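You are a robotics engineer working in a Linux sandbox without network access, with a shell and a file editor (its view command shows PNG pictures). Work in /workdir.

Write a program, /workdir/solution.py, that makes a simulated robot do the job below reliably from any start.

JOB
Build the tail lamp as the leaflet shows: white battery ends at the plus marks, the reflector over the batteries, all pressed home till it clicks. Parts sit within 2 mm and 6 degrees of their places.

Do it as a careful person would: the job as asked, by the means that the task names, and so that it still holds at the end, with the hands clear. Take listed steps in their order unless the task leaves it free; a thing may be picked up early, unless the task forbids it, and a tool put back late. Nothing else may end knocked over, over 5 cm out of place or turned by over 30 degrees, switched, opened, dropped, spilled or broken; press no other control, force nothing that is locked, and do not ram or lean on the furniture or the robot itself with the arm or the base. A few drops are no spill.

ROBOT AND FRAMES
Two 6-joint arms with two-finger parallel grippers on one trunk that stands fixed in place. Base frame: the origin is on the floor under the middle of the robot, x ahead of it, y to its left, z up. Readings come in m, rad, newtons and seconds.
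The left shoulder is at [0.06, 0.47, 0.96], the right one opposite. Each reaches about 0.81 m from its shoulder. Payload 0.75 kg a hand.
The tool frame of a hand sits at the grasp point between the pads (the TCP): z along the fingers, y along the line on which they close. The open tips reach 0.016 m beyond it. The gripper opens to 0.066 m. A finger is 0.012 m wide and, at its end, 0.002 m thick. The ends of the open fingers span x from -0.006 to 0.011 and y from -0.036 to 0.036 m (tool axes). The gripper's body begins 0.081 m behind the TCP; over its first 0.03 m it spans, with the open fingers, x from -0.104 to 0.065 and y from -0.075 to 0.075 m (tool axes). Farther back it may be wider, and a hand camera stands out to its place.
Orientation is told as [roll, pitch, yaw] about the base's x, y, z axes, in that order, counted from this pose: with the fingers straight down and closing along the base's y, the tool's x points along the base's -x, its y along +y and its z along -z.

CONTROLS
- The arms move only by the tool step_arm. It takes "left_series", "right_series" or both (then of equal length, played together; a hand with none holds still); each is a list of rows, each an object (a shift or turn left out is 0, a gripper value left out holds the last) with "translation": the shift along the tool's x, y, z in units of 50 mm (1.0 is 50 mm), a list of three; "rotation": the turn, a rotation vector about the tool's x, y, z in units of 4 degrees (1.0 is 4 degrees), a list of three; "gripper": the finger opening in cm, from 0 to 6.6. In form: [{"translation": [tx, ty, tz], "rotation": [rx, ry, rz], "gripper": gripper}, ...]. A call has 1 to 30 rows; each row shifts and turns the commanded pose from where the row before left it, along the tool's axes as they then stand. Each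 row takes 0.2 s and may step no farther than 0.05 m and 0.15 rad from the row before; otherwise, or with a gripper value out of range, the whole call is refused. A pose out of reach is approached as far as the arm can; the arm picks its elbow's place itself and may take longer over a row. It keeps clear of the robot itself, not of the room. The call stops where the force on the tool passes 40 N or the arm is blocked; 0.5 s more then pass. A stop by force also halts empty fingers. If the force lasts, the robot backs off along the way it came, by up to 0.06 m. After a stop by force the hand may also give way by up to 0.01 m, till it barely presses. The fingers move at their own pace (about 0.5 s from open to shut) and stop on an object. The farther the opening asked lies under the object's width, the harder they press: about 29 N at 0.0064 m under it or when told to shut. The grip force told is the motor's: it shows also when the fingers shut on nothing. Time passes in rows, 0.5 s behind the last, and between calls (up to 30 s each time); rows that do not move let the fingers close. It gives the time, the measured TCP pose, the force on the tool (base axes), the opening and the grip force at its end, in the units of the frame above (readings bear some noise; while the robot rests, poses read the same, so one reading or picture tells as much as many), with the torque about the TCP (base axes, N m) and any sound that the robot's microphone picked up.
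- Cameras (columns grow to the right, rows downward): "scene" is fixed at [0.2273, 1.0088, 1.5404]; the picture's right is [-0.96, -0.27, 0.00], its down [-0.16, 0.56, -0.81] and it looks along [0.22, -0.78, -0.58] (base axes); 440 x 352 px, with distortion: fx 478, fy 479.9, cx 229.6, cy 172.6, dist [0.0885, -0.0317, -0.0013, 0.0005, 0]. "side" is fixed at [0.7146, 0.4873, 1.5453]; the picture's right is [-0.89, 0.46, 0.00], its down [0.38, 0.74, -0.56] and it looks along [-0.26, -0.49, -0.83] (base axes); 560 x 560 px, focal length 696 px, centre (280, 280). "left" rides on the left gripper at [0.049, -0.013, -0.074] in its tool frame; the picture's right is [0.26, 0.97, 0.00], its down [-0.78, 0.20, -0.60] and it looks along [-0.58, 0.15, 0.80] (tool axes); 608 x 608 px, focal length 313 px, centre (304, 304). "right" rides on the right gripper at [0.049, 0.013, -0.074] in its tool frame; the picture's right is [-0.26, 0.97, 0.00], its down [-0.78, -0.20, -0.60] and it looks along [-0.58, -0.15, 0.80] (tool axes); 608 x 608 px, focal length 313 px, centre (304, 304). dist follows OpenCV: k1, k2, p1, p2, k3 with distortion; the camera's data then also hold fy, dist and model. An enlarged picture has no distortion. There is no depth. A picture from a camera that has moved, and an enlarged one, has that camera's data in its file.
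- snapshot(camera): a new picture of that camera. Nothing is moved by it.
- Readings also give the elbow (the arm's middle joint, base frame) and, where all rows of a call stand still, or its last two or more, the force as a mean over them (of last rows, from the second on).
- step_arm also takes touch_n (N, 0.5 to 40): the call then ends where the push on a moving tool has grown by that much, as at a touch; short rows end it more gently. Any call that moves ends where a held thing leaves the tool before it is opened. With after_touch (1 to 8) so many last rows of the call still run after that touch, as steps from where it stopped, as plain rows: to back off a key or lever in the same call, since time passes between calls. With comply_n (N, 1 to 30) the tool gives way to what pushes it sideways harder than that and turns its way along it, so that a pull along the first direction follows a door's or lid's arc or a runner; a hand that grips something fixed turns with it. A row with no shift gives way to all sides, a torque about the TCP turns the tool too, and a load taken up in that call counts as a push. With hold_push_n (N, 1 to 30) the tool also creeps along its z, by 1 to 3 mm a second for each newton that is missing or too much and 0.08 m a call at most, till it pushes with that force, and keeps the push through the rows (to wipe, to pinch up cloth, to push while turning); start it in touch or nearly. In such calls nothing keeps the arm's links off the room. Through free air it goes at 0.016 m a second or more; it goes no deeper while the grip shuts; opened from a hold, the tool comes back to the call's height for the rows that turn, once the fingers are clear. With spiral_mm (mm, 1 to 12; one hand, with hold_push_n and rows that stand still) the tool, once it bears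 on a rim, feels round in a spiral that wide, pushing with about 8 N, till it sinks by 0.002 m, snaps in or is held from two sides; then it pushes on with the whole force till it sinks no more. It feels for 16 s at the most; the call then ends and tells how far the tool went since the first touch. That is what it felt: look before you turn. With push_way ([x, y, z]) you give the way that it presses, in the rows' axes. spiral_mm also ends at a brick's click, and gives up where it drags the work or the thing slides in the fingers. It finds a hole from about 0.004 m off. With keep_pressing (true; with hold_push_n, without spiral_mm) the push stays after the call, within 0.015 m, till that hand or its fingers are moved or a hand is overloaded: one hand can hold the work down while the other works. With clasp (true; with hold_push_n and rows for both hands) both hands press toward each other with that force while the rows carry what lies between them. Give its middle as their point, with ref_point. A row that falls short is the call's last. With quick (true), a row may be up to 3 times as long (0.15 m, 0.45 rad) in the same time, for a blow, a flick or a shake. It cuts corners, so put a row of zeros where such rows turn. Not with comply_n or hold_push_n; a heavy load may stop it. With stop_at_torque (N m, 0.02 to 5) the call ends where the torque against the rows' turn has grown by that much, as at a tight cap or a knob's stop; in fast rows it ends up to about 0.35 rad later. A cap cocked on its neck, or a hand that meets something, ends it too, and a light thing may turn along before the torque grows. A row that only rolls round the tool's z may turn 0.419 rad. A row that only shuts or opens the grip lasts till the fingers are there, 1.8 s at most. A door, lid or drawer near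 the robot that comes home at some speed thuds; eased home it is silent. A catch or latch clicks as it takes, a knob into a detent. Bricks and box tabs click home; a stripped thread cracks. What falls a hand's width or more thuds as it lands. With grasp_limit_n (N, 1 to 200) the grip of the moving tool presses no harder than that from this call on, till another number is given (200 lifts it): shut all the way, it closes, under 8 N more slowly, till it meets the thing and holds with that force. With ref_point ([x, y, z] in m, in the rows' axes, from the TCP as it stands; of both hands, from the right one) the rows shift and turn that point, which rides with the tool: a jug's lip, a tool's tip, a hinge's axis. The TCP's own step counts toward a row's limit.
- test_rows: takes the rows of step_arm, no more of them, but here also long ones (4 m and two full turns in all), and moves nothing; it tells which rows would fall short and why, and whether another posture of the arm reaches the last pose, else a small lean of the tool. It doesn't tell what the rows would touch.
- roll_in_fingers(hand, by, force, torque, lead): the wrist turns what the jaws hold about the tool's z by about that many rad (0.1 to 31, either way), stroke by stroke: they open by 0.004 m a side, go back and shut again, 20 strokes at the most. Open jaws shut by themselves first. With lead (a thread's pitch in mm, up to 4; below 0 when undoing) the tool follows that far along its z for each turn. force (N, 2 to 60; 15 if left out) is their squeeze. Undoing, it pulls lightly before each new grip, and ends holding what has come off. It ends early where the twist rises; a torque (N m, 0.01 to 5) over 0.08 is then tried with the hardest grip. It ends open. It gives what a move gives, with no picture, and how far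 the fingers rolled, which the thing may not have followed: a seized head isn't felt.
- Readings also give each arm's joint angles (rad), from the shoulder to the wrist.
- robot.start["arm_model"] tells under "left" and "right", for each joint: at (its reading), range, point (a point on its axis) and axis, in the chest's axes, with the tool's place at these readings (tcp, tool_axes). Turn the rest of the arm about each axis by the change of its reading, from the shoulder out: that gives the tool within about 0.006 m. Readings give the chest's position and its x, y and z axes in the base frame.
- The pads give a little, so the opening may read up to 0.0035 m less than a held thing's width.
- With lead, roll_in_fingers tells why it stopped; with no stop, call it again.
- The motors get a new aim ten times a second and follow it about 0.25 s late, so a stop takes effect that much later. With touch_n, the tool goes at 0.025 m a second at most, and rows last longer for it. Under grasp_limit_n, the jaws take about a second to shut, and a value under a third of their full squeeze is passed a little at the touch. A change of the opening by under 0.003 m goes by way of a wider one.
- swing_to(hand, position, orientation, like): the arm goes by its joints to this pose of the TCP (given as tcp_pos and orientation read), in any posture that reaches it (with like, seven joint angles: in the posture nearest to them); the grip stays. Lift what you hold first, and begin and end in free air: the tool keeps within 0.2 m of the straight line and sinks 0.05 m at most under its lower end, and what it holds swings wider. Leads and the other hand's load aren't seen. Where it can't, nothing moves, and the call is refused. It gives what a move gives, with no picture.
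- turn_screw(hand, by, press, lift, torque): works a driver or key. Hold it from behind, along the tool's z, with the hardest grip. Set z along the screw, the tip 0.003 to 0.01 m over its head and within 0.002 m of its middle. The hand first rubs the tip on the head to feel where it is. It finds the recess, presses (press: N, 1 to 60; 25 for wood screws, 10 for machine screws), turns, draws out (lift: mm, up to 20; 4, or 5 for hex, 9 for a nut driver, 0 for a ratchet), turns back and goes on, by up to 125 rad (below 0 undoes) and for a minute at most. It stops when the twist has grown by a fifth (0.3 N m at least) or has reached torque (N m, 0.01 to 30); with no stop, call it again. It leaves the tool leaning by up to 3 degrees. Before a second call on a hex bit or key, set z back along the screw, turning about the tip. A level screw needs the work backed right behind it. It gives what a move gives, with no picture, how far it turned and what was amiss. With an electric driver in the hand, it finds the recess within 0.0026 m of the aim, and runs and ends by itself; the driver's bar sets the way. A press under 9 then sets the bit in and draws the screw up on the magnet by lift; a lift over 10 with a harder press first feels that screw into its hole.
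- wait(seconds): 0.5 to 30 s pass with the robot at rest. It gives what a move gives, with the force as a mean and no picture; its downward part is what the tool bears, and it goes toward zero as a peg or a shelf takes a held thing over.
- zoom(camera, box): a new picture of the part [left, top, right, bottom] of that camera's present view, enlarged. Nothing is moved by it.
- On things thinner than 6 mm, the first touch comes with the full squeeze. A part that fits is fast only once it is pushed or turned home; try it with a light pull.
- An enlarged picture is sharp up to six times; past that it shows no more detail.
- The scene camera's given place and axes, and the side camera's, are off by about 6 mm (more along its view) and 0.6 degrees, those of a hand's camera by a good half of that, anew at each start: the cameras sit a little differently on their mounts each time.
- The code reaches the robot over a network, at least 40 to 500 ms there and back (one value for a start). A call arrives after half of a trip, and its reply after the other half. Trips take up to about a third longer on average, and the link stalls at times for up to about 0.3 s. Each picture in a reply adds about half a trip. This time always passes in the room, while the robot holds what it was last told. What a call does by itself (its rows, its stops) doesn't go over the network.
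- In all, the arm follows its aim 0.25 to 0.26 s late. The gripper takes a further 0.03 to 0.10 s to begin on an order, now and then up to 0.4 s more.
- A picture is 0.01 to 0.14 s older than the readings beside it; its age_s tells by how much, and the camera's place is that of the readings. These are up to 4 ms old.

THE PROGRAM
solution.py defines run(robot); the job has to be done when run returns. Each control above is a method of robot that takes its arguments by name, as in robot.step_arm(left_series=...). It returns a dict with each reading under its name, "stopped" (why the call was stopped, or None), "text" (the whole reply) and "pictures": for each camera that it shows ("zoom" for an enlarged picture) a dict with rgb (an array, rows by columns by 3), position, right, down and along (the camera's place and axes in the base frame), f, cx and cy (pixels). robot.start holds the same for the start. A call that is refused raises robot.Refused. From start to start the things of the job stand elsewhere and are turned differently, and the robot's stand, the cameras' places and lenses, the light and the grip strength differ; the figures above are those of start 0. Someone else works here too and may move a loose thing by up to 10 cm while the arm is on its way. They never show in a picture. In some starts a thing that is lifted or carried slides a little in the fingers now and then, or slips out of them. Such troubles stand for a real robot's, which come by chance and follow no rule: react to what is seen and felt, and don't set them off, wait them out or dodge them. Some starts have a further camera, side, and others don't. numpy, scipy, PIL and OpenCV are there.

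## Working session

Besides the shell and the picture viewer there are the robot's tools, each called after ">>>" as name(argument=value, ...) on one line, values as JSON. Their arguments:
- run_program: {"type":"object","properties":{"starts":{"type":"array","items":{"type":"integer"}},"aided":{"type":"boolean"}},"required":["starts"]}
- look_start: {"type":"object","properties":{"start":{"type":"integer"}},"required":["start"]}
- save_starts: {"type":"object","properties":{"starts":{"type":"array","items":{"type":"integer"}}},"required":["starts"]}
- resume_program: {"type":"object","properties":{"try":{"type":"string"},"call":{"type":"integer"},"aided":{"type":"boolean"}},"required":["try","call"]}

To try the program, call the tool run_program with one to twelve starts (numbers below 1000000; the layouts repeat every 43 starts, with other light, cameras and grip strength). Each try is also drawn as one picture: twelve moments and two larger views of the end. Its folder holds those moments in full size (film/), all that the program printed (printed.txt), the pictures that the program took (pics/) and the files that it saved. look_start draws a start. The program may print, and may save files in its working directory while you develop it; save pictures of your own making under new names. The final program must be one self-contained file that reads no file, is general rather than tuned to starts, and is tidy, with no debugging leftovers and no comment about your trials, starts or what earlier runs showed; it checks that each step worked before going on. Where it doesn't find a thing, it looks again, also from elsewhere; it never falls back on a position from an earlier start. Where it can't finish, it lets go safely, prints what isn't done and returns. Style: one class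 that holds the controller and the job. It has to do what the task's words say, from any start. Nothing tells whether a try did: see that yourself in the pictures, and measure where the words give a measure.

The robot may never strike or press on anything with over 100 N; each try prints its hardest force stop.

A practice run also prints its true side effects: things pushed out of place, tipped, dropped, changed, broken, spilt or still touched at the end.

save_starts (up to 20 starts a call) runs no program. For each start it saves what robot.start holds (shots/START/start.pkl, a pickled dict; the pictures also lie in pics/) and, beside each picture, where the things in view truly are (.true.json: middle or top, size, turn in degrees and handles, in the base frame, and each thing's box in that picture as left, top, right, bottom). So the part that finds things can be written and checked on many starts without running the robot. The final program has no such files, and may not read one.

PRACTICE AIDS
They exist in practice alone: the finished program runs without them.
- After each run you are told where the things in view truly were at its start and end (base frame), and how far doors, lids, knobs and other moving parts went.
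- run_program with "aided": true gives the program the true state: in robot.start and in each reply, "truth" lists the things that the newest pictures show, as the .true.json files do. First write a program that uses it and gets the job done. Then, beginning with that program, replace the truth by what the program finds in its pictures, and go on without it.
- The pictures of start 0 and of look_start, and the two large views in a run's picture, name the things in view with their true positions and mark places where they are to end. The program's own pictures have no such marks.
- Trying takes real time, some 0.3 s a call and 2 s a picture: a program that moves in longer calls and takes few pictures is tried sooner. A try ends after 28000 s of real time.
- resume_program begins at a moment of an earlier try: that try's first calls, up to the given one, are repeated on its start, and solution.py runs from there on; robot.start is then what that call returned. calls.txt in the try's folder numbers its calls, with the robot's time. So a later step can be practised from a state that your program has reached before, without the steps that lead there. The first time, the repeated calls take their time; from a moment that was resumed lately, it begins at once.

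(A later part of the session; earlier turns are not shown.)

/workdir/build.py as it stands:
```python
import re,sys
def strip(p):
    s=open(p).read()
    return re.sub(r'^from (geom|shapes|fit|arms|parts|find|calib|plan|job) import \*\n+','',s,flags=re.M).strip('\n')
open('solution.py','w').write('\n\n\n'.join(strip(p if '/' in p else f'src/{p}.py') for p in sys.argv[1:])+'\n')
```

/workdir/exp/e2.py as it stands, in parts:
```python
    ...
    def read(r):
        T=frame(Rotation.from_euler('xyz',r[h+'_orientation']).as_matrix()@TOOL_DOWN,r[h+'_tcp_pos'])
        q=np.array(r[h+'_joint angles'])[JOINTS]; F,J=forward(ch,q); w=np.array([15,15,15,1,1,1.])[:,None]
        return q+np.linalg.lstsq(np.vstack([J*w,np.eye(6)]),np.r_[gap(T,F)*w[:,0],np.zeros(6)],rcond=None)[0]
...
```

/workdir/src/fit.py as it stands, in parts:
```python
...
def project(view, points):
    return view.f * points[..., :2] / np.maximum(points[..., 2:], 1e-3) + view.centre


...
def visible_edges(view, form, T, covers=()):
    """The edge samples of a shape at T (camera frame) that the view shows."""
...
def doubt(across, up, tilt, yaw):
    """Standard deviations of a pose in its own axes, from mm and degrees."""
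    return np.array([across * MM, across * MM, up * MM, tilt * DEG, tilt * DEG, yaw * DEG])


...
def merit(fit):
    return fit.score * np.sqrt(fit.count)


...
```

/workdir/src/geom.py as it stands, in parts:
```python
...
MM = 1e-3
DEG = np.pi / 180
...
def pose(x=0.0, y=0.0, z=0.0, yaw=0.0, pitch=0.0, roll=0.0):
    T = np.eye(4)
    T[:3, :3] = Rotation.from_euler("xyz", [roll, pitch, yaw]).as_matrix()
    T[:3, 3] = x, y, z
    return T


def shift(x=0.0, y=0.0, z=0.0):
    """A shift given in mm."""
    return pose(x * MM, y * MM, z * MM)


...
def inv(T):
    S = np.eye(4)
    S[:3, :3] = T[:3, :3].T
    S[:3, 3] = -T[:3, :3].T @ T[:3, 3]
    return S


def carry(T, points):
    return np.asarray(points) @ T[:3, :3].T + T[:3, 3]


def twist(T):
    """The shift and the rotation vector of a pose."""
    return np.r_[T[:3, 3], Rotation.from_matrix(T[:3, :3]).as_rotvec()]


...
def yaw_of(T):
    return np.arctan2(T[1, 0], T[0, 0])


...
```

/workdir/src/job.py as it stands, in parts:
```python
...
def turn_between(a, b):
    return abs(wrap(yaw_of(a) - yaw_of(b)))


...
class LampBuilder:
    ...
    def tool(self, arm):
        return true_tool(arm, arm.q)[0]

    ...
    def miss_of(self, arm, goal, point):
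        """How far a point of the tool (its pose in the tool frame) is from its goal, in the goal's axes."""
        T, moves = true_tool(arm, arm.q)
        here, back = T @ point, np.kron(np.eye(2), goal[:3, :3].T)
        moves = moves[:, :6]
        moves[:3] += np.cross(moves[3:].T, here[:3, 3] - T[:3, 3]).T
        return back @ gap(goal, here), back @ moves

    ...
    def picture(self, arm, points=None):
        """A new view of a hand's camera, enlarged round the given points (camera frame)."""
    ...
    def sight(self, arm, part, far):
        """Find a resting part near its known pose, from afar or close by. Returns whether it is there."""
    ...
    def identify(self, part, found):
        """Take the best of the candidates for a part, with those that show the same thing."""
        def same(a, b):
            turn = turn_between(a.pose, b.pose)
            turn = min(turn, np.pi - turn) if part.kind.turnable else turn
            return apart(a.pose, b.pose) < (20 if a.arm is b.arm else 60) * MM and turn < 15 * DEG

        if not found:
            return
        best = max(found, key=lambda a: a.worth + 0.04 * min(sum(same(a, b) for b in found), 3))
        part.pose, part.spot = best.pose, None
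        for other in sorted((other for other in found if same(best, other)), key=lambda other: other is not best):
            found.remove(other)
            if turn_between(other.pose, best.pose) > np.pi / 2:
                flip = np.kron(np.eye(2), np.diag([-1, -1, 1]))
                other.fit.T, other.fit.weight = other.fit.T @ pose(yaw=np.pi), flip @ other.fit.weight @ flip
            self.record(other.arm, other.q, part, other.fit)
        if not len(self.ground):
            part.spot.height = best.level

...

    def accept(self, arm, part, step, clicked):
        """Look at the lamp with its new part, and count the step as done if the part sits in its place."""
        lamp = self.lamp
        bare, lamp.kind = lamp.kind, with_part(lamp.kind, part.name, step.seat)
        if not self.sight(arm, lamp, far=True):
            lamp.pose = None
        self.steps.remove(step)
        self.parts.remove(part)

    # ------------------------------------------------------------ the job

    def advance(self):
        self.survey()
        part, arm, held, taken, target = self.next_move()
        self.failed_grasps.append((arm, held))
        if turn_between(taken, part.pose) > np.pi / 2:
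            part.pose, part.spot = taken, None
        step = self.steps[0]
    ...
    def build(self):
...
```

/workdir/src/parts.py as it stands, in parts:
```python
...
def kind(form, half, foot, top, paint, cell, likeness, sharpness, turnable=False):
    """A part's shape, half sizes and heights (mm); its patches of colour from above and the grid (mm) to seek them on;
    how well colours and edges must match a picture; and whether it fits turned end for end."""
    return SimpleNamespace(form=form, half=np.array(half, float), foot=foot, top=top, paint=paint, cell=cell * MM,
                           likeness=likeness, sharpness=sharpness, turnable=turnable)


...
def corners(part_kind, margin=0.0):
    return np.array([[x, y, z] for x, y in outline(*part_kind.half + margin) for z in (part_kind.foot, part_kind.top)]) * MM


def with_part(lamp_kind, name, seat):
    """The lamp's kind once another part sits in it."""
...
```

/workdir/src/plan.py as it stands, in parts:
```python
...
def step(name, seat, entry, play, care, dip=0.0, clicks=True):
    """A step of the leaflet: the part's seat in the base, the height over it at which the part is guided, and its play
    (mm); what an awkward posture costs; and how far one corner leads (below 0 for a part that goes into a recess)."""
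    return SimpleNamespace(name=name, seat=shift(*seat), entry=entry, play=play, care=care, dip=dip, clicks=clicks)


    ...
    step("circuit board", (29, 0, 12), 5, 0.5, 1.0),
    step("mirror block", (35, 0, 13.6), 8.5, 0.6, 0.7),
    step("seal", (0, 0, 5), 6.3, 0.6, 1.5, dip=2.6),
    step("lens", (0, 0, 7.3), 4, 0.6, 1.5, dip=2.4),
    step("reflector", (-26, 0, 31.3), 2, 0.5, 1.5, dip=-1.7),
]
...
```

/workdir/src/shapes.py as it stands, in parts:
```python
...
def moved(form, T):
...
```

View /workdir/start0/pics/000_side.png

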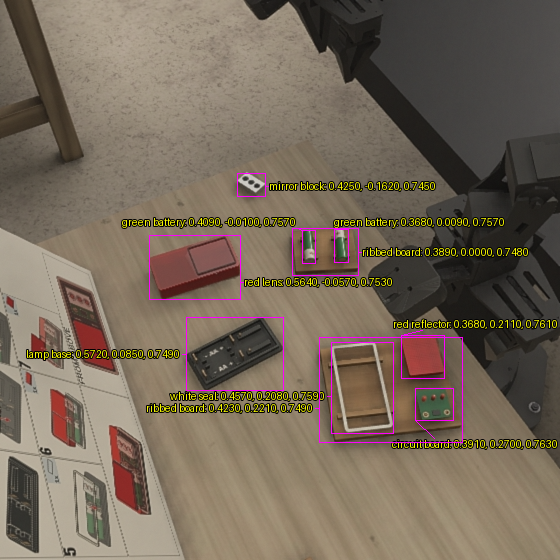

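```bash
cd /workdir && python3 - <<'EOF'
s=open('src/job.py').read()
s=s.replace("""        for other in sorted((other for other in found if same(best, other)), key=lambda other: other is not best):
            found.remove(other)
""","""        alike = [best] + [other for other in found if same(best, other) and other is not best]
        found[:] = [other for other in found if not same(best, other)]
        for other in alike:
""")
s=s.replace("""        self.steps.remove(step)
        self.parts.remove(part)
""","""        del self.steps[0], self.parts[1]
""")
open('src/job.py','w').write(s)
EOF
cat > exp/log.py <<'EOF'
import pickle,time,traceback
np.set_printoptions(precision=1,suppress=True,linewidth=200)
SC=np.array([MM]*3+[DEG]*3)
NAMES={'lamp base':'base','red lens':'lens','white seal':'seal','circuit board':'circuit board','red reflector':'reflector','mirror block':'mirror block','green battery':'battery'}
D=SimpleNamespace(n=0,fits=[],clock=0,truth={},pic=0,save=True)
def draw(view,items,gam=0.65):
    im=np.ascontiguousarray((255*(view.rgb[...,::-1]/255.)**gam).astype('uint8'))
    cols=[(0,255,0),(255,0,255),(255,255,0),(0,255,255),(255,0,0)]
    for k,it in enumerate(items):
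        rows,_=visible_edges(view,it[0],it[1],it[2])
        for u in project(view,carry(it[1],rows[:,:3])):
            cv2.circle(im,(int(u[0]*16),int(u[1]*16)),9,cols[k%5],-1,cv2.LINE_AA,4)
    return im
class Counted:
    def __init__(s,robot): s.r=robot; s.start=robot.start; s.Refused=robot.Refused
    def __getattr__(s,k):
        f=getattr(s.r,k)
        def g(**a):
            D.n+=1; r=f(**a); D.clock=r.get('clock',D.clock); D.reply=r
            if r.get('truth'): D.truth=r['truth']
            if r.get('heard') or r.get('stopped'): print('      [call',D.n,'heard',r.get('heard'),'stopped',r.get('stopped'),']')
            return r
        return g
_best_fit=best_fit
def best_fit(view,form,guess,spread,covers=(),tries=1):
    f=_best_fit(view,form,guess,spread,covers,tries); D.fits.append((view,form,f,covers,guess)); return f
def P(T): return 'None' if T is None else '(%.0f %.0f %.1f %.0f°)'%(*(T[:3,3]*1000),yaw_of(T)/DEG)
def fits_text(tag,save=True):
    out=' '.join('%.2f/%d%s'%(f.score,f.count,twist(inv(g)@f.T)/SC) for v,form,f,c,g in D.fits)
    if D.fits and save and D.save:
        v=D.fits[-1][0]; best={}
        for vv,form,f,c,g in D.fits:
            if vv is v and (id(form) not in best or merit(f)>merit(best[id(form)][0])): best[id(form)]=(f,form,c)
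        cv2.imwrite(f'd{D.n:04d}_{tag}.jpg'.replace(' ','_'),draw(v,[(form,f.T,c) for f,form,c in best.values()]),[1,80])
    D.fits.clear(); return out
def hook(name,before=None,after=None):
    old=getattr(LampBuilder,name)
    def new(self,*a,**k):
        if before: before(self,*a,**k)
        r='raised'
        try:
            r=old(self,*a,**k); return r
        finally:
            if after: after(self,r,*a,**k)
    setattr(LampBuilder,name,new)
def say(*a): print(f'{D.n:4d}',*a)
def gtext(g): return 'x%.0f yaw%.0f lean%.0f heel%.0f w%.0f'%(g.point[0,3]/MM,yaw_of(g.tool)/DEG,np.degrees(np.arcsin(-g.tool[2,0])),np.degrees(np.arcsin(g.tool[2,1])),g.width/MM)
hook('find_fingertips',after=lambda b,r,arm,v:say(' eye',arm.name,fits_text('eye',False)))
hook('candidates',after=lambda b,r,arm,v,part,lenient:(lambda t:D.fits.clear() or (t and say('  cand',part.name,t,'|',' '.join('%s%.2f'%(P(c.pose),c.worth) for c in r))))(' '.join('%.2f/%d'%(x[2].score,x[2].count) for x in D.fits)))
hook('survey',before=lambda b:setattr(D,'missing',[p for p in b.parts if p.pose is None]),after=lambda b,r:D.missing and say('SURVEY',' '.join(p.name+P(p.pose) for p in D.missing),'table %.1f'%(b.table/MM),'clock',D.clock))
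hook('next_move',after=lambda b,r:r!='raised' and say('MOVE',r[0].name,r[1].name,gtext(r[2]),'from',P(r[3]),'to',P(r[4]),'clock',D.clock))
hook('sight',after=lambda b,r,arm,part,far:say('  sight',part.name,'far' if far else 'near',r,fits_text('sight_'+part.name),P(part.pose)))
def _mh(b,r,arm,view=None):
    if view is None: say('  held',fits_text('held'),'width %.1f'%(arm.width/MM))
hook('measure_held',after=_mh)
def _cmp(b,r,arm,far=False):
    rel=twist(inv(b.lamp.pose@b.steps[0].seat)@b.tool(arm)@arm.held.grip)/SC if arm.held and b.lamp.pose is not None else None
    say('  cmp',fits_text('cmp'),'REL',rel)
hook('compare',after=_cmp)
def _home(b,r,arm,goal,point,tol,tries=10):
    if D.n>D.n0: say('   home',r,D.n-D.n0,b.miss_of(arm,goal,point)[0]/SC,'q3 %.2f'%arm.q[2])
hook('home_in',before=lambda b,*a:setattr(D,'n0',D.n),after=_home)
hook('grip',after=lambda b,r,arm,o:say('   grip %.1f -> %.1f'%(o/MM,arm.width/MM)))
def _bd(b,r,arm,force,point):
    say('   bear',force,'z %.1f'%((b.tool(arm)@point)[2,3]/MM),np.array(D.reply[arm.name+'_force']))
hook('bear_down',after=_bd)
hook('lower_into_seat',after=lambda b,r,*a:say('  lowered',r))
hook('put_down',before=lambda b,arm,place:say(' put_down',P(place)))
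hook('accept',after=lambda b,r,*a:say(' ACCEPT',r,'clicks',b.clicks,'clock',D.clock))
def run(robot):
    b=LampBuilder(Counted(robot))
    try: b.build()
    except Exception: print(traceback.format_exc())
    say('END clock',D.clock)
EOF
cat > mk.sh <<'EOF'
#!/bin/bash
cd /workdir && python3 build.py geom shapes fit arms parts find calib plan job "$@" && python3 -c "import solution"
EOF
chmod +x mk.sh; ./mk.sh exp/log.py
```

```text
(no output)
```

>>> run_program(starts=[16])

```text
start 16: the program ran to its end; ended at 9729 s after 4480 calls; force stops 0; side effects: none; picture: runs/018_start16/film.png
truly, at the start (base frame, m): lamp base middle [0.326, 0.064, 0.749], turned 109.0 degrees; mirror block middle [0.469, 0.212, 0.745], turned -13.0 degrees; white seal middle [0.367, 0.263, 0.759], turned -62.0 degrees; green battery middle [0.322, -0.076, 0.757], turned -77.0 degrees; green battery middle [0.366, -0.066, 0.757], turned 103.0 degrees; circuit board middle [0.277, 0.253, 0.763], turned -62.0 degrees; red lens middle [0.502, -0.019, 0.753], turned -41.0 degrees; red reflector middle [0.307, 0.197, 0.761], turned -62.0 degrees; ribbed board middle [0.344, -0.071, 0.748], turned -77.0 degrees; dome nut middle [0.526, 0.433, 0.756], turned -90.0 degrees; ribbed board middle [0.335, 0.246, 0.749], turned -62.0 degrees; amber reflector middle [0.63, 0.433, 0.78], turned 0.0 degrees; pedal end plate middle [0.576, 0.465, 0.759], turned -90.0 degrees; dome nut middle [0.526, 0.497, 0.756], turned -90.0 degrees; peg board middle [0.608, 0.465, 0.752], turned -90.0 degrees; amber reflector middle [0.63, 0.497, 0.78], turned 0.0 degrees
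truly, at the end (base frame, m): lamp base middle [0.339, 0.233, 0.749], turned -61.0 degrees; mirror block middle [0.494, 0.185, 0.745], turned -12.0 degrees; white seal middle [0.285, 0.351, 0.759], turned -49.0 degrees; green battery middle [0.316, 0.247, 0.754], turned -60.0 degrees; green battery middle [0.339, 0.259, 0.754], turned -60.0 degrees; circuit board middle [0.353, 0.208, 0.757], turned -61.0 degrees; red lens middle [0.502, -0.019, 0.753], turned -41.0 degrees; red reflector middle [0.248, 0.277, 0.761], turned -44.0 degrees; ribbed board middle [0.257, 0.329, 0.749], turned -46.0 degrees; dome nut middle [0.526, 0.433, 0.756], turned -90.0 degrees; dome nut middle [0.526, 0.497, 0.756], turned -90.0 degrees; pedal end plate middle [0.576, 0.465, 0.759], turned -90.0 degrees; dust cap middle [0.498, 0.62, 0.75], turned -90.0 degrees; amber reflector middle [0.63, 0.433, 0.78], turned 0.0 degrees; peg board middle [0.608, 0.465, 0.752], turned -90.0 degrees; ribbed board middle [0.347, -0.07, 0.748], turned -77.0 degrees
 0.   0.   0.3]
4420   lowered 0.6103978770833953
4421    bear 6 z 752.9 [ 1.6 -0.7  8.5]
4422    bear 12 z 752.7 [ 1.1  0.5 14.3]
4423    bear 19 z 752.6 [ 3.4 -1.5 20.2]
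4424    bear 26 z 752.5 [ 0.8  0.8 28.2]
4427   cmp 0.54/200[-0.   0.   0.1  0.2  0.3  0. ] 0.40/996[ 0.6 -1.1  0.3 -0.  -0.1  0.8] REL [-0.1 -0.5 19.7 -0.6  0.1  0.8]
4429   cmp 0.58/200[-0.  -0.   0.   0.1  0.2  0. ] 0.39/945[-0.1  0.4  0.   0.1  0.  -0. ] REL [ 0.4 -0.2 11.8  0.   0.5 -0. ]
4432   cmp 0.65/200[-0.1  0.  -0.   0.   0.2  0. ] 0.37/861[ 0.1 -0.1 -0.2 -0.1  0.   0.2] REL [-0.3 -0.4  0.6 -0.1  0.  -0.4]
4432   lowered 0.6484688646865867
4433    bear 6 z 753.0 [ 4.6 -2.1  9.1]
4434    bear 12 z 752.8 [ 4.6 -3.5 13.3]
4435    bear 19 z 752.8 [ 7.4 -5.  17.1]
4436    bear 26 z 752.5 [ 7.4 -5.3 23. ]
4439   cmp 0.56/198[ 0.   0.   0.2  0.4  0.3 -0. ] 0.41/986[-0.9 -1.5  0.1 -0.1 -0.   0.2] REL [ 0.3 -0.6 19.2 -0.9 -0.3  0.5]
4441    home True 1 [ 0.1 -0.5  1.4 -0.3  0.1  0.3] q3 1.97
4442   cmp 0.62/199[-0.  -0.   0.   0.2  0.1  0. ] 0.39/939[-0.2  0.  -0.1  0.1  0.1 -0. ] REL [ 0.1  0.6  9.6  0.4  0.  -0.3]
4445   cmp 0.68/199[-0.   0.  -0.   0.1  0.1  0. ] 0.37/831[ 0.7 -0.3 -0.1 -0.   0.  -0.4] REL [ 0.6 -0.8  1.5 -0.2 -0.4  0.2]
4445   lowered 1.4656140000372677
4446    bear 6 z 753.0 [ 1.7 -1.   8.3]
4447    bear 12 z 752.9 [ 4.9 -2.8 12.9]
4448    bear 19 z 752.7 [ 5.6 -4.8 20.6]
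4449    bear 26 z 752.5 [ 5.9 -3.4 25.4]
4452   cmp 0.58/198[0.  0.  0.1 0.2 0.1 0. ] 0.40/974[-0.1 -1.4  0.2 -0.  -0.1  0. ] REL [-0.9 -0.8 18.8 -0.5 -0.2  0.9]
4454    home True 1 [-0.1 -0.4 -0.4 -0.2  0.1  0.3] q3 1.97
4455   cmp 0.62/198[ 0.  -0.   0.   0.1  0.1  0. ] 0.39/951[-0.3  0.1  0.2  0.   0.   0.1] REL [ 0.3  0.3 11.1  0.2 -0.  -0.3]
4458   cmp 0.68/198[-0.   0.1 -0.   0.1  0.   0. ] 0.37/842[-1.7 -0.5 -0.3  0.   0.  -0.2] REL [ 0.6 -0.2  0.6 -0.3  0.2  0.4]
4458   lowered 0.5764528263332178
4459    bear 6 z 753.0 [ 3.5 -3.2  7.2]
4460    bear 12 z 752.9 [ 2.9 -0.8 13. ]
4461    bear 19 z 752.7 [ 5.3 -2.3 19.4]
4462    bear 26 z 752.6 [ 6.2 -4.9 24.8]
Trying again: the mirror block didn't go home.
4464  put_down (493 195 738.7 168°)
4467   held 0.52/198[-0.1  0.2 -0.2  0.8  0.2 -0. ] width 20.7
4472    home True 5 [ 0.1 -0.2 -1.1  0.3  0.3 -0.6] q3 1.30
4476    grip 32.0 -> 31.9
4479   sight mirror block far True 0.72/261[-0.1  0.3  0.1 -0.3 -0.1  0. ] 0.72/261[ 0.8 -1.   0.1 -0.3 -0.1  3.8] (494 194 738.8 169°)
Not done: mirror block, seal, lens, reflector.
4480 END clock 9728.8
```

```bash
cd /workdir && sed -n 1,190p runs/018_start16/printed.txt | cut -c1-230
```

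```text
   3  eye left 0.58/446[ 1.   1.1  4.  -0.1 -0.1 -0.2]
   5   cand base 0.47/1629 0.35/1526 0.02/1701 0.01/1573 | (324 49 742.5 112°)1.19
   8   cand battery 0.36/176 0.42/162 0.30/164 | (372 -80 755.3 106°)1.26 (327 -89 760.4 -74°)1.31 (378 -99 749.6 -74°)1.02
   9   cand circuit board 0.64/357 | (264 238 750.5 -58°)1.39
  10   cand mirror block 0.59/270 | (455 206 734.4 170°)1.30
  11   cand seal 0.63/705 | (352 253 750.5 122°)1.27
  12   cand lens 0.26/752 0.30/749 | 
  13   cand reflector 0.54/283 | (665 224 741.9 79°)1.35
  15  eye left 0.55/446[ 1.   1.1  4.1 -0.1 -0.  -0.3]
  16   cand base 0.10/880 0.07/994 | 
  17   cand battery 0.52/154 | (370 -78 774.6 106°)1.33
  18   cand mirror block 0.60/249 | (463 202 728.4 172°)1.32
  19   cand seal 0.67/707 | (354 247 753.7 121°)1.33
  21   cand lens 0.15/713 0.60/704 0.29/755 0.25/751 | (505 -29 743.7 -38°)1.36
  24   cand reflector 0.52/283 0.69/147 0.42/283 | (651 216 755.8 81°)1.31 (298 178 756.4 121°)1.39 (538 -68 737.4 144°)1.08
  26  eye left 0.56/446[ 0.9  1.1  4.1 -0.1 -0.  -0.2]
  27   cand base 0.16/1582 0.15/1540 | 
  28   cand mirror block 0.66/249 | (461 195 735.1 170°)1.38
  30   cand lens 0.30/748 0.55/741 0.23/756 0.23/751 | (504 -34 746.7 -38°)1.29
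  31   cand reflector 0.54/283 | (652 211 749.6 81°)1.27
  34  eye right 0.61/446[-0.8 -1.5  4.9  0.2  0.3 -0.1]
  36   cand base 0.01/1469 0.01/1743 0.56/1639 0.31/1661 | (311 50 737.0 111°)1.13
  38   cand battery 0.42/160 0.47/160 | (311 -90 758.7 -75°)1.34 (354 -78 757.3 105°)1.38
  39   cand mirror block 0.60/270 | (447 201 730.6 169°)1.34
  40   cand lens 0.14/694 0.58/573 | (490 -28 731.1 -39°)1.30
  42   cand reflector 0.68/262 0.38/283 | (288 182 752.0 120°)1.55 (501 -44 764.8 51°)1.06
  44  eye right 0.61/446[-0.8 -1.5  4.9  0.2  0.3 -0.1]
  46   cand battery 0.48/160 0.47/153 | (354 -79 759.4 105°)1.36 (310 -90 765.3 -76°)1.34
  47   cand mirror block 0.59/270 | (448 200 731.9 168°)1.30
  48   cand lens 0.33/755 0.61/754 | (488 -28 733.2 -39°)1.41
  49   cand reflector 0.39/282 | (502 -44 764.9 52°)1.07
  51  eye right 0.65/446[-0.9 -1.5  4.9  0.2  0.3 -0.2]
  52   cand lens 0.35/752 0.65/780 | (487 -31 733.6 -40°)1.46
  53   cand reflector 0.39/282 | (500 -47 770.3 52°)1.06
  53 SURVEY base(329 62 740.7 110°) battery(370 -67 757.8 104°) battery(326 -77 757.6 -76°) circuit board(277 252 757.2 -61°) mirror block(469 212 740.2 168°) seal(367 262 758.4 119°) lens(506 -18 738.9 -40°) reflector(308 195 757
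  53 MOVE battery right x0 yaw180 lean8 heel0 w14 from (370 -67 757.8 104°) to None clock 106.6
  55   sight base far True 0.49/1604[ 1.4 -2.9 -1.  -0.  -0.2  0.2] 0.49/1604[ 4.8 -2.6 -1.  -0.2 -0.1  4.9] (330 63 738.4 110°)
  57   sight battery far True 0.50/160[-1.1  1.1 -0.8 -0.  -0.2  0.1] 0.50/160[-1.6 -0.8 -0.8  0.  -0.5 -1.3] (370 -66 755.8 104°)
  59   sight battery near True 0.46/163[ 0.3 -0.3  0.2  0.  -0.1  0.1] (370 -66 755.8 104°)
  60    grip 28.0 -> 27.8
  62    home True 1 [-1.1  0.1 -1.1  0.3  0.4  0.1] q3 1.43
  63    grip 0.0 -> 12.6
  65   held 0.50/109[ 0.1 -0.1  0.3  0.   1.5 -0.3] width 13.0
  67   cmp 0.54/110[-0.   0.1  0.  -0.  -0.1 -0.2] 0.46/794[ 0.5 -0.1 -0.2  0.  -0.1  0.1] REL [-3.2  0.2 23.4  0.1  0.2 -0.4]
  68    home True 1 [ 1.3  1.   2.1  0.3 -0.   0.2] q3 1.03
  70    home True 1 [ 0.1  0.   0.4 -0.3 -0.2 -0. ] q3 1.01
  71   cmp 0.54/110[-0.  -0.   0.   0.  -0.  -0.1] 0.44/755[-0.1 -0.1 -0.2 -0.1  0.   0.1] REL [-0.   0.  13.6  0.4  0.2 -0.1]
  74   cmp 0.47/109[ 0.1 -0.  -0.   0.  -0.  -0.1] 0.44/762[ 1.6 -2.3  0.4 -0.  -0.1 -0. ] REL [-0.1 -0.2  5.7 -0.3 -0.2  0. ]
  74   lowered 5.723567992792353
  75    bear 6 z 756.6 [-4.7 -6.2  7.8]
      [call 76 heard snap stopped None ]
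  76    bear 12 z 752.5 [-4.1 -5.5 13. ]
  79    grip 20.0 -> 19.9
  82   sight base far True 0.49/1481[-4.4  2.1 -0.5 -0.   0.1  0.3] 0.49/1481[ 2.4  0.8 -0.5 -0.2  0.   5.2] (331 61 738.3 110°)
  82  ACCEPT None clicks 1 clock 177.2
  82 MOVE battery right x0 yaw180 lean16 heel0 w14 from (326 -76 755.9 -76°) to None clock 177.2
  84   sight base far True 0.48/1439[-1.1  0.3 -0.4  0.   0.1  0. ] 0.48/1439[ 2.   0.4 -0.4 -0.2  0.1  5.2] (331 60 738.1 110°)
  87   sight battery far True 0.44/162[-1.   3.5 -0.   0.  -0.6  0.5] 0.44/162[-1.9 -0.4 -0.1 -0.  -0.6 -0.8] (328 -76 753.1 -76°)
  89   sight battery near True 0.42/164[ 0.1  0.6 -0.1 -0.  -0.  -0.4] (328 -75 752.4 -76°)
  90    grip 28.0 -> 27.7
  92    grip 0.0 -> 12.4
  94   held 0.44/104[ 0.3 -0.1  1.   0.   1.2 -0.4] width 12.4
  97   cmp 0.44/104[-0.   0.1  0.3  0.   0.1 -0. ] 0.42/786[-0.1 -0.3  0.  -0.2 -0.1 -0.1] REL [ 5.   3.  27.8  0.2 -0.8 -0.3]
  99    home True 2 [-1.1  1.5 -1.5  0.2 -0.2 -0.1] q3 1.00
 106    home True 6 [-0.2  0.5 -0.2 -0.2 -0.  -0.1] q3 1.01
 107   cmp 0.53/104[-0.1  0.   0.2 -0.   0.   0. ] 0.46/669[-0.1  0.   0.2 -0.  -0.1 -0. ] REL [ 0.2 -0.5 14.1  0.2  0.2  0.2]
 110   cmp 0.51/104[-0.1  0.   0.2 -0.   0.1  0. ] 0.45/690[ 2.  -1.7 -0.   0.1 -0.  -0.8] REL [-0.7 -0.1  6.1 -0.3 -0.1  0.5]
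 110   lowered 6.1461154792558395
      [call 111 heard snap stopped None ]
 111    bear 6 z 751.3 [-3.5 -3.4  6.3]
 114    grip 20.0 -> 19.6
 117   sight base far True 0.47/1334[-3.8  0.7 -0.5 -0.1  0.   0.2] 0.47/1334[-0.7  0.6 -0.5 -0.3 -0.2  4.4] (333 60 734.6 109°)
 117  ACCEPT None clicks 2 clock 271.0
 117 MOVE circuit board left x0 yaw-90 lean-0 heel0 w38 from (278 253 752.3 -61°) to None clock 271.0
 121   sight base far True 0.40/1209[ 0.8 -1.  -0.4  0.7  0.5  0.5] 0.40/1207[ 0.2  0.3 -0.4  0.4  0.3  4.9] (334 60 734.4 110°)
 124   sight circuit board far True 0.57/379[ 1.   1.4  3.7 -0.2 -0.   0.4] 0.57/379[ 0.1 -0.3  3.7 -0.2 -0.  -0.6] (280 253 755.3 -61°)
 126   sight circuit board near True 0.52/391[-0.5  0.1 -0.9 -0.  -0.2  0.1] (280 253 754.4 -61°)
 127    grip 52.0 -> 51.9
 128    home True 1 [-0.5 -0.2  0.8 -0.4  0.  -0.4] q3 2.29
 130    grip 0.0 -> 36.8
 132   held 0.55/330[-0.2  0.8  0.2  0.4  1.3 -0.4] width 36.8
 135   cmp 0.50/331[ 0.1 -0.1  0.2 -0.1  0.1  0. ] 0.38/662[ 0.4 -0.2 -1.3  0.2 -0.   0.1] REL [ 0.7 -2.5 21.2 -0.4  0.   0.9]
 136    home True 1 [-1.1  1.6 -1.   0.2  0.  -1.3] q3 1.61
 143    home True 6 [ 0.4  0.1  0.   0.2 -0.  -0.2] q3 1.61
 144   cmp 0.48/331[ 0.  -0.1  0.1  0.   0.   0. ] 0.37/675[ 0.2  0.2 -0.1 -0.   0.1  0. ] REL [-0.5 -0.3  7.5 -0.1 -0.   0.2]
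 146   cmp 0.52/331[ 0.   0.   0.1  0.1 -0.1  0. ] 0.38/689[ 0.2 -0.3 -0.4  0.   0.   0. ] REL [-0.4 -0.5  1.2 -0.  -0.1  0.1]
 146   lowered 1.2354016705177595
      [call 147 heard snap stopped None ]
 147    bear 6 z 746.2 [ 1.7 -1.5  7.2]
 150    grip 39.5 -> 40.0
 153   sight base far True 0.43/1351[ 0.2  0.   0.7 -0.2 -0.2  0.1] 0.43/1351[-0.5  1.3  0.7 -0.1 -0.1  4.7] (334 61 734.9 110°)
 153  ACCEPT None clicks 3 clock 364.7
 153 MOVE mirror block left x0 yaw0 lean-0 heel0 w37 from (471 214 736.7 168°) to None clock 364.7
 155   sight base far True 0.45/1525[ 0.4  0.7  0.  -0.   0.1  0. ] 0.45/1525[ 3.5  0.9  0.  -0.1  0.1  4.7] (334 62 735.0 110°)
 157   sight mirror block far True 0.65/263[-1.1 -2.1 -0.6  0.4  0.2  0. ] 0.65/263[ 0.8  0.9 -0.6  0.1  0.4  2.7] (471 217 736.5 168°)
 159    home True 1 [-0.5 -0.4  1.8 -0.2  0.2  0.1] q3 1.50
 160   sight mirror block near True 0.58/246[ 0.6 -0.2 -0.7  0.2 -0.1  0. ] (470 217 736.0 168°)
 161    grip 51.0 -> 50.8
 163    grip 0.0 -> 36.3
 165   held 0.50/209[-0.2 -0.1  0.8 -0.2 -0.1 -0.2] width 36.3
 167   cmp 0.69/210[ 0.1  0.   0.2  0.   0.1 -0. ] 0.41/762[ 0.2 -0.  -0.1 -0.1  0.2 -0. ] REL [-0.2 -3.3 21.9 -0.3 -0.2  0.5]
 169    home True 2 [-0.1  0.6  0.8  0.8  0.6  0.3] q3 1.63
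 171   cmp 0.74/210[ 0.   0.   0.1  0.1  0.  -0. ] 0.40/866[ 0.2  0.3 -0.1  0.1  0.  -0.1] REL [ 0.2  0.1 12.  -0.2 -0.  -0. ]
 174   cmp 0.76/210[-0.  -0.   0.  -0.   0.1 -0. ] 0.40/949[-1.  -0.5  0.   0.1 -0.1 -0.4] REL [-0.1 -0.3  0.8 -0.4  0.5  0.3]
 174   lowered 0.8421667749945959
 175    bear 6 z 749.4 [-1.4  1.2  9.4]
 176    bear 12 z 749.3 [ 1.7 -1.5 15.2]
 177    bear 19 z 749.0 [ 2.8 -2.9 21.6]
 178    bear 26 z 748.7 [ 4.2 -5.2 30.3]
 181   cmp 0.72/209[ 0.   0.   0.1  0.3 -0.2  0.1] 0.41/807[-0.8 -0.8  0.1 -0.1  0.  -0.1] REL [-0.1 -0.3 17.5 -0.3  0.5  0.6]
 182    home True 1 [ 1.   1.  -1.   0.5 -0.7 -0.3] q3 1.64
 184   cmp 0.73/210[ 0.   0.   0.   0.1 -0.1 -0. ] 0.41/843[ 0.2  0.1 -0.1  0.   0.  -0. ] REL [ 0.3 -0.6 12.1 -0.  -0.1 -0.1]
 187   cmp 0.75/210[-0.  -0.  -0.   0.   0.1  0. ] 0.41/979[ 0.1 -0.1 -0.2  0.1 -0.  -0.2] REL [ 0.1  0.1  0.5 -0.1  0.   0.3]
 187   lowered 0.5243725902685757
 188    bear 6 z 749.2 [-0.1  0.1  8.8]
 189    bear 12 z 749.2 [-1.1  0.6 14.2]
 190    bear 19 z 748.9 [ 1.6 -2.6 22.5]
 191    bear 26 z 749.0 [ 0.5  1.3 27.7]
 194   cmp 0.72/211[ 0.   0.   0.1  0.1  0.1 -0. ] 0.40/823[ 0.8 -0.2  0.3 -0.1  0.   0.1] REL [ 0.  -0.2 17.3 -0.  -0.2  0.2]
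 195    home True 1 [-1.7 -0.5  0.9 -0.1  0.7 -0.1] q3 1.63
 198    home True 2 [ 0.2 -0.1 -0.  -0.1  0.2  0.4] q3 1.63
 199   cmp 0.75/211[ 0.   0.   0.   0.1  0.  -0. ] 0.41/877[-0.   0.1 -0.2 -0.   0.  -0. ] REL [-0.2  0.1 11.1  0.2 -0.2 -0.4]
 201   cmp 0.73/211[-0.  -0.  -0.   0.   0.1 -0. ] 0.40/850[-0.7 -0.5 -0.2 -0.1 -0.   0. ] REL [-1.  -1.1  8.6 -0.1  0.3  0. ]
 201   lowered 8.554967707509531
 203   cmp 0.73/211[ 0.  0. -0.  0. -0. -0.] 0.40/814[ 0.5 -0.8  0.2  0.1 -0.  -0.3] REL [-0.7  0.1 16.3 -0.1  0.   0.3]
 204    home True 1 [-0.8 -0.4  0.3  0.   0.4 -0.3] q3 1.63
 207    home True 2 [-0.6  0.   0.1  0.1  0.3  0.1] q3 1.63
 208   cmp 0.74/211[ 0.   0.  -0.   0.  -0.1 -0. ] 0.40/859[-0.1  0.1 -0.1 -0.   0.  -0. ] REL [ 0.7 -0.1 10.8 -0.1 -0.4 -0.1]
 211   cmp 0.75/211[-0.1 -0.  -0.  -0.1  0.2  0. ] 0.41/957[-0.8 -0.1  0.1  0.   0.  -0.2] REL [-0.2  0.1  0.6 -0.1  0.3  0.4]
 211   lowered 0.5698722566039679
 212    bear 6 z 749.3 [-1.8  3.4  9.1]
 213    bear 12 z 749.1 [ 0.7  0.9 13.7]
 214    bear 19 z 749.0 [-0.2 -1.4 22.2]
 215    bear 26 z 748.9 [ 2.7 -4.1 28.2]
 218   cmp 0.73/211[ 0.   0.   0.   0.  -0.1 -0. ] 0.41/832[-0.9 -0.2  0.2 -0.  -0.  -0. ] REL [ 0.7  0.2 16.5  0.3  0.2  0.3]
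 219    home True 1 [-1.3 -0.5  0.5 -0.4 -0.  -0.2] q3 1.63
 223    home True 3 [ 0.3 -0.3 -0.2 -0.2 -0.1 -0.1] q3 1.63
 224   cmp 0.74/211[ 0. -0.  0.  0. -0. -0.] 0.41/863[ 0.1 -0.1 -0.1 -0.   0.   0.1] REL [-0.3  0.4 11.2  0.3  0.1  0. ]
 227   cmp 0.74/211[-0.  -0.  -0.1 -0.1  0.1  0. ] 0.40/965[-0.2 -0.   0.1  0.1 -0.1  0. ] REL [-0.3  0.   0.6 -0.1  0.4  0.1]
 227   lowered 0.5528744741847051
 228    bear 6 z 749.4 [-0.5 -0.5  8. ]
 229    bear 12 z 749.2 [-1.5  1.9 17.8]
 230    bear 19 z 749.0 [ 0.7 -0.9 21.8]
 231    bear 26 z 748.8 [ 3.3 -4.6 31.1]
Trying again: the mirror block didn't go home.
 233  put_down (470 217 736.0 168°)
 235   held 0.53/210[-0.1 -0.1 -0.2  0.  -0.5  0.1] width 36.3
 238    home True 3 [-1.1  0.5 -0.  -0.   0.2  0.3] q3 1.52
 241    grip 47.0 -> 47.0
 244   sight mirror block far True 0.62/240[-0.3  0.1  0.4  0.3  0.3 -0.1] 0.62/240[0.  0.7 0.4 0.3 0.3 2.6] (471 217 736.4 168°)
 244 MOVE mirror block left x0 yaw90 lean-0 heel0 w22 from (471 217 736.4 -12°) to None clock 552.5
 246   sight base far True 0.42/1381[-2.8  0.2  0.5 -0.2 -0.1  0.1] 0.42/1381[ 0.4  0.2  0.5 -0.3 -0.1  3.8] (337 59 736.0 109°)
 249   sight mirror block far True 0.71/257[ 1.2  0.5  0.3  0.3 -1.4  0.2] 0.71/257[ 0.3  1.9  0.4  0.1 -1.7  2.8] (472 217 736.6 -12°)
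 251   sight mirror block near True 0.64/263[-0.2 -0.  -0.4 -0.1  0.9 -0. ] (472 217 736.2 -12°)
 252    grip 36.0 -> 35.7
 256    home True 4 [ 0.3 -0.4  0.3 -0.3  0.2 -0.1] q3 1.53
 258    home True 1 [ 0.1  0.3  1.   0.2 -0.4 -0.1] q3 1.52
 259    grip 0.0 -> 20.8
 261   held 0.57/192[ 0.1  0.2 -0.3 -0.2  0.2 -0.1] width 20.8
 264   cmp 0.53/192[-0.   0.1  0.   0.  -0.1  0.1] 0.40/1081[ 0.4  0.1 -0.5 -0.2 -0.1  0.1] REL [ 2.1 -2.8 21.4 -0.1 -0.2 -0.2]
 266    home True 2 [ 0.2  1.6  1.   0.2 -0.2  0.1] q3 1.62
 268    home True 1 [-0.3 -0.1  0.4  0.   0.1 -0.5] q3 1.62
 269   cmp 0.61/192[ 0.   0.   0.1  0.  -0.1  0. ] 0.38/942[ 0.4  0.1 -0.2 -0.2  0.   0. ] REL [-0.1  0.  10.7  0.2 -0.3  0.5]
 272   cmp 0.68/192[ 0.1  0.   0.1  0.  -0.2  0. ] 0.37/813[ 0.3 -0.4 -0.2  0.1 -0.  -0.2] REL [ 0.   0.7  0.4  0.1 -0.3  0.5]
 272   lowered 0.35775547881115644
 273    bear 6 z 748.9 [0.  1.1 9.9]
 274    bear 12 z 748.8 [ 2.  -3.8 15.2]
 275    bear 19 z 748.6 [ 1.5 -3.2 21.8]
 276    bear 26 z 748.3 [ 1.7 -2.3 28.5]
 279   cmp 0.56/193[-0.  -0.  -0.   0.3 -0.1  0.1] 0.40/982[ 0.2 -0.2  0.4  0.  -0.1  0.1] REL [-0.3 -0.2 17.3 -0.1  0.   0.7]
 280    home True 1 [ 0.3 -0.1 -1.2  0.2 -0.1 -0.3] q3 1.63
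 282    home True 1 [-0.1  0.5  0.3  0.3 -0.1  0.2] q3 1.64
 283   cmp 0.62/194[ 0.   0.   0.   0.1 -0.1  0.1] 0.39/949[ 0.1  0.1 -0.  -0.2  0.  -0. ] REL [ 0.  -0.7 10.6 -0.  -0.1 -0.1]
 286   cmp 0.67/194[ 0.   0.1  0.1  0.1 -0.2  0. ] 0.37/800[ 0.5  0.1 -0.1  0.1  0.1 -0. ] REL [ 0.6  0.5  0.4 -0.  -0.5  0.2]
 286   lowered 0.42587543334537836
 287    bear 6 z 749.2 [-0.2  0.5  8.4]
 288    bear 12 z 749.0 [ 1.8 -2.1 15.8]
 289    bear 19 z 748.8 [-1.9  3.1 20.9]
 290    bear 26 z 748.4 [ 1.2 -2.8 29.5]
 293   cmp 0.55/195[-0.  -0.  -0.   0.1 -0.1  0.1] 0.39/968[ 0.4 -0.   0.1 -0.  -0.1  0.2] REL [ 0.5  0.7 17.4  0.4 -0.4 -0.1]
 294    home True 1 [-1.  -1.3  0.7 -0.4  0.1  0.1] q3 1.65
 297    home True 2 [ 0.6 -0.5 -0.1 -0.3 -0.2  0.1] q3 1.64
 298   cmp 0.61/195[ 0.   0.   0.   0.1 -0.1  0.1] 0.37/953[-0.  -0.3  0.1 -0.2  0.1 -0. ] REL [-0.6  0.7 11.   0.6 -0.   0. ]
 301   cmp 0.66/195[ 0.   0.1  0.1  0.1 -0.1 -0. ] 0.37/821[-0.7 -0.4 -0.1  0.2 -0.  -0.3] REL [0.3 0.6 0.8 0.  0.  0.3]
 301   lowered 0.8169280884423177
 302    bear 6 z 749.3 [ 1.8 -2.4  8.4]
 303    bear 12 z 748.9 [ 3.4 -3.7 12.8]
 304    bear 19 z 748.6 [ 1.6 -3.6 21.1]
 305    bear 26 z 748.4 [ 3.2 -4.8 27.2]
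 308   cmp 0.58/196[-0.1 -0.   0.   0.2 -0.1  0. ] 0.39/955[ 0.7  0.3 -0.  -0.  -0.1  0. ] REL [ 0.3  0.4 17.   0.4 -0.1  0.1]
```

View /workdir/runs/018_start16/film.png

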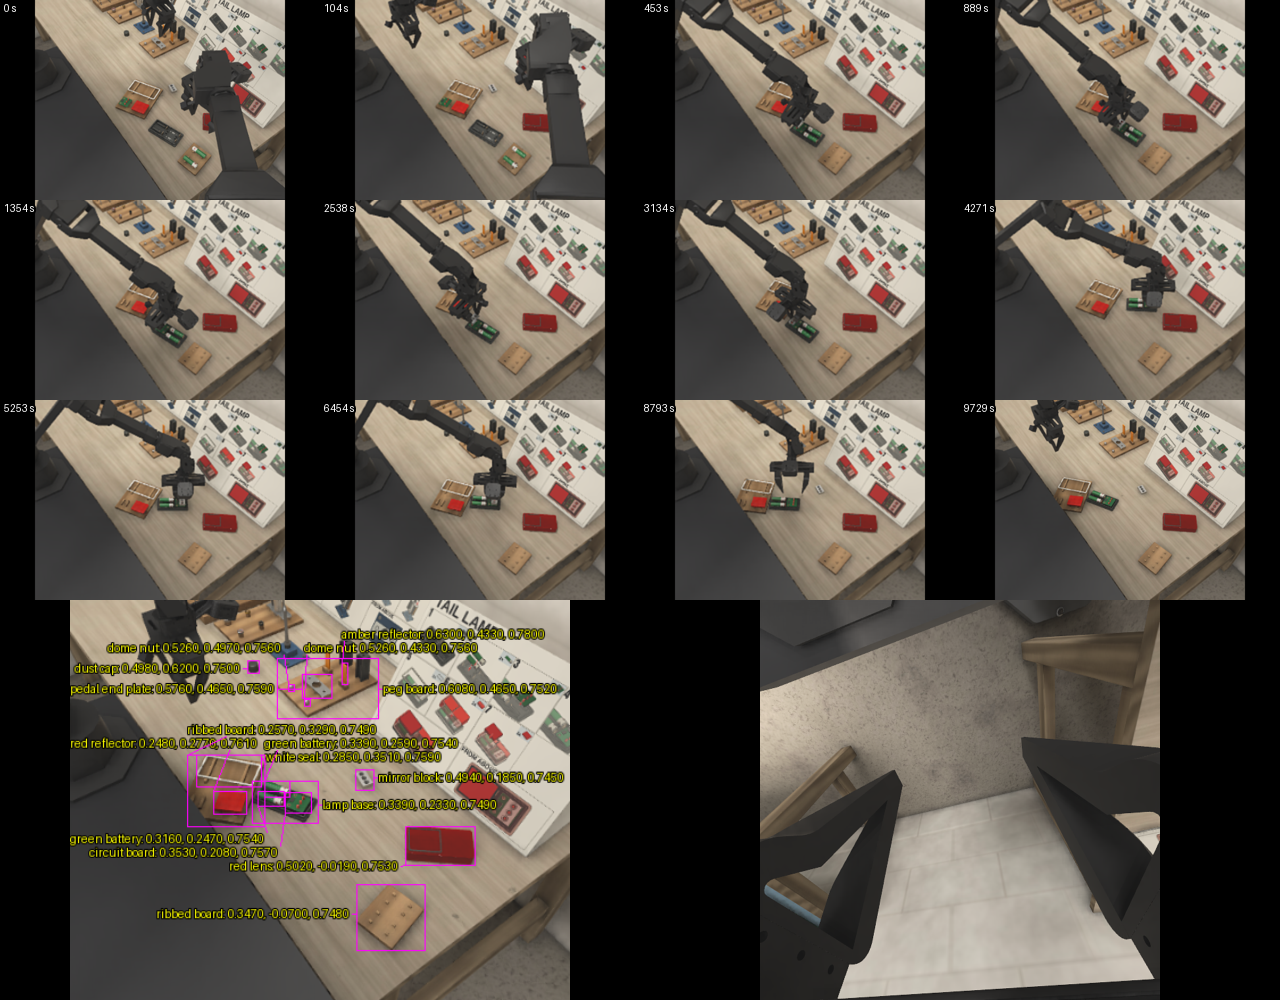

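```bash
cd /workdir && python3 - <<'EOF'
s=open('src/job.py').read()
old=s[s.index("    def accept(self"):s.index("    # ------------------------------------------------------------ the job")]
new='''    def seating(self, arm, part, step):
        """Look at the lamp and the part on it. Returns the part's pose in the frame of its seat, or None."""
        lamp, camera, covers = self.lamp, self.camera(arm), self.covers(arm)
        guess = inv(camera) @ lamp.pose
        view = self.picture(arm, carry(guess, corners(lamp.kind, 8)))
        seat = step.seat if turn_between(lamp.pose @ step.seat, part.pose) < np.pi / 2 else step.seat @ pose(yaw=np.pi)
        body = best_fit(view, lamp.kind.form, guess, doubt(3, 1.5, 0.8, 2), covers + moved(part.kind.form, guess @ seat).solids, 6)
        covers = covers + moved(lamp.kind.form, body.T).solids
        fit = max((best_fit(view, part.kind.form, body.T @ seat @ shift(z=height), doubt(1, 1.5, 1.5, 1), covers, 4)
                   for height in (0, step.entry)), key=merit)
        lamp.pose, lamp.spot, part.pose = camera @ body.T, None, camera @ fit.T
        return inv(body.T @ seat) @ fit.T

    def accept(self, arm, part, step, clicked):
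        """Look at the lamp with its new part, and count the step as done if the part sits in its place."""
        lamp = self.lamp
        self.seating(arm, part, step)
        lamp.kind = with_part(lamp.kind, part.name, step.seat)
        if not self.sight(arm, lamp, far=True):
            lamp.pose = None
        del self.steps[0], self.parts[1]

'''
s=s.replace(old,new)
open('src/job.py','w').write(s)
s=open('src/plan.py').read()
s=s.replace('8.5, 0.6, 0.7),','8.5, 0.6, 0.7, clicks=False),').replace('dip=2.6),','dip=2.6, clicks=False),').replace('dip=-1.7),','dip=-1.7, clicks=False),')
open('src/plan.py','w').write(s)
s=open('exp/log.py').read()
s=s.replace("hook('accept'","hook('seating',after=lambda b,r,*a:say('  seating',fits_text('seating'),'OFF',twist(r)/SC if not isinstance(r,str) and r is not None else r))\nhook('accept'")
s=s.replace("D.n+=1; r=f(**a);","D.n+=1\n            if D.n>D.limit: raise SystemError('call limit')\n            r=f(**a);").replace("save=True)\ndef draw","save=True,limit=900)\ndef draw")
open('exp/log.py','w').write(s)
EOF
./mk.sh exp/log.py
```

```text
(no output)
```

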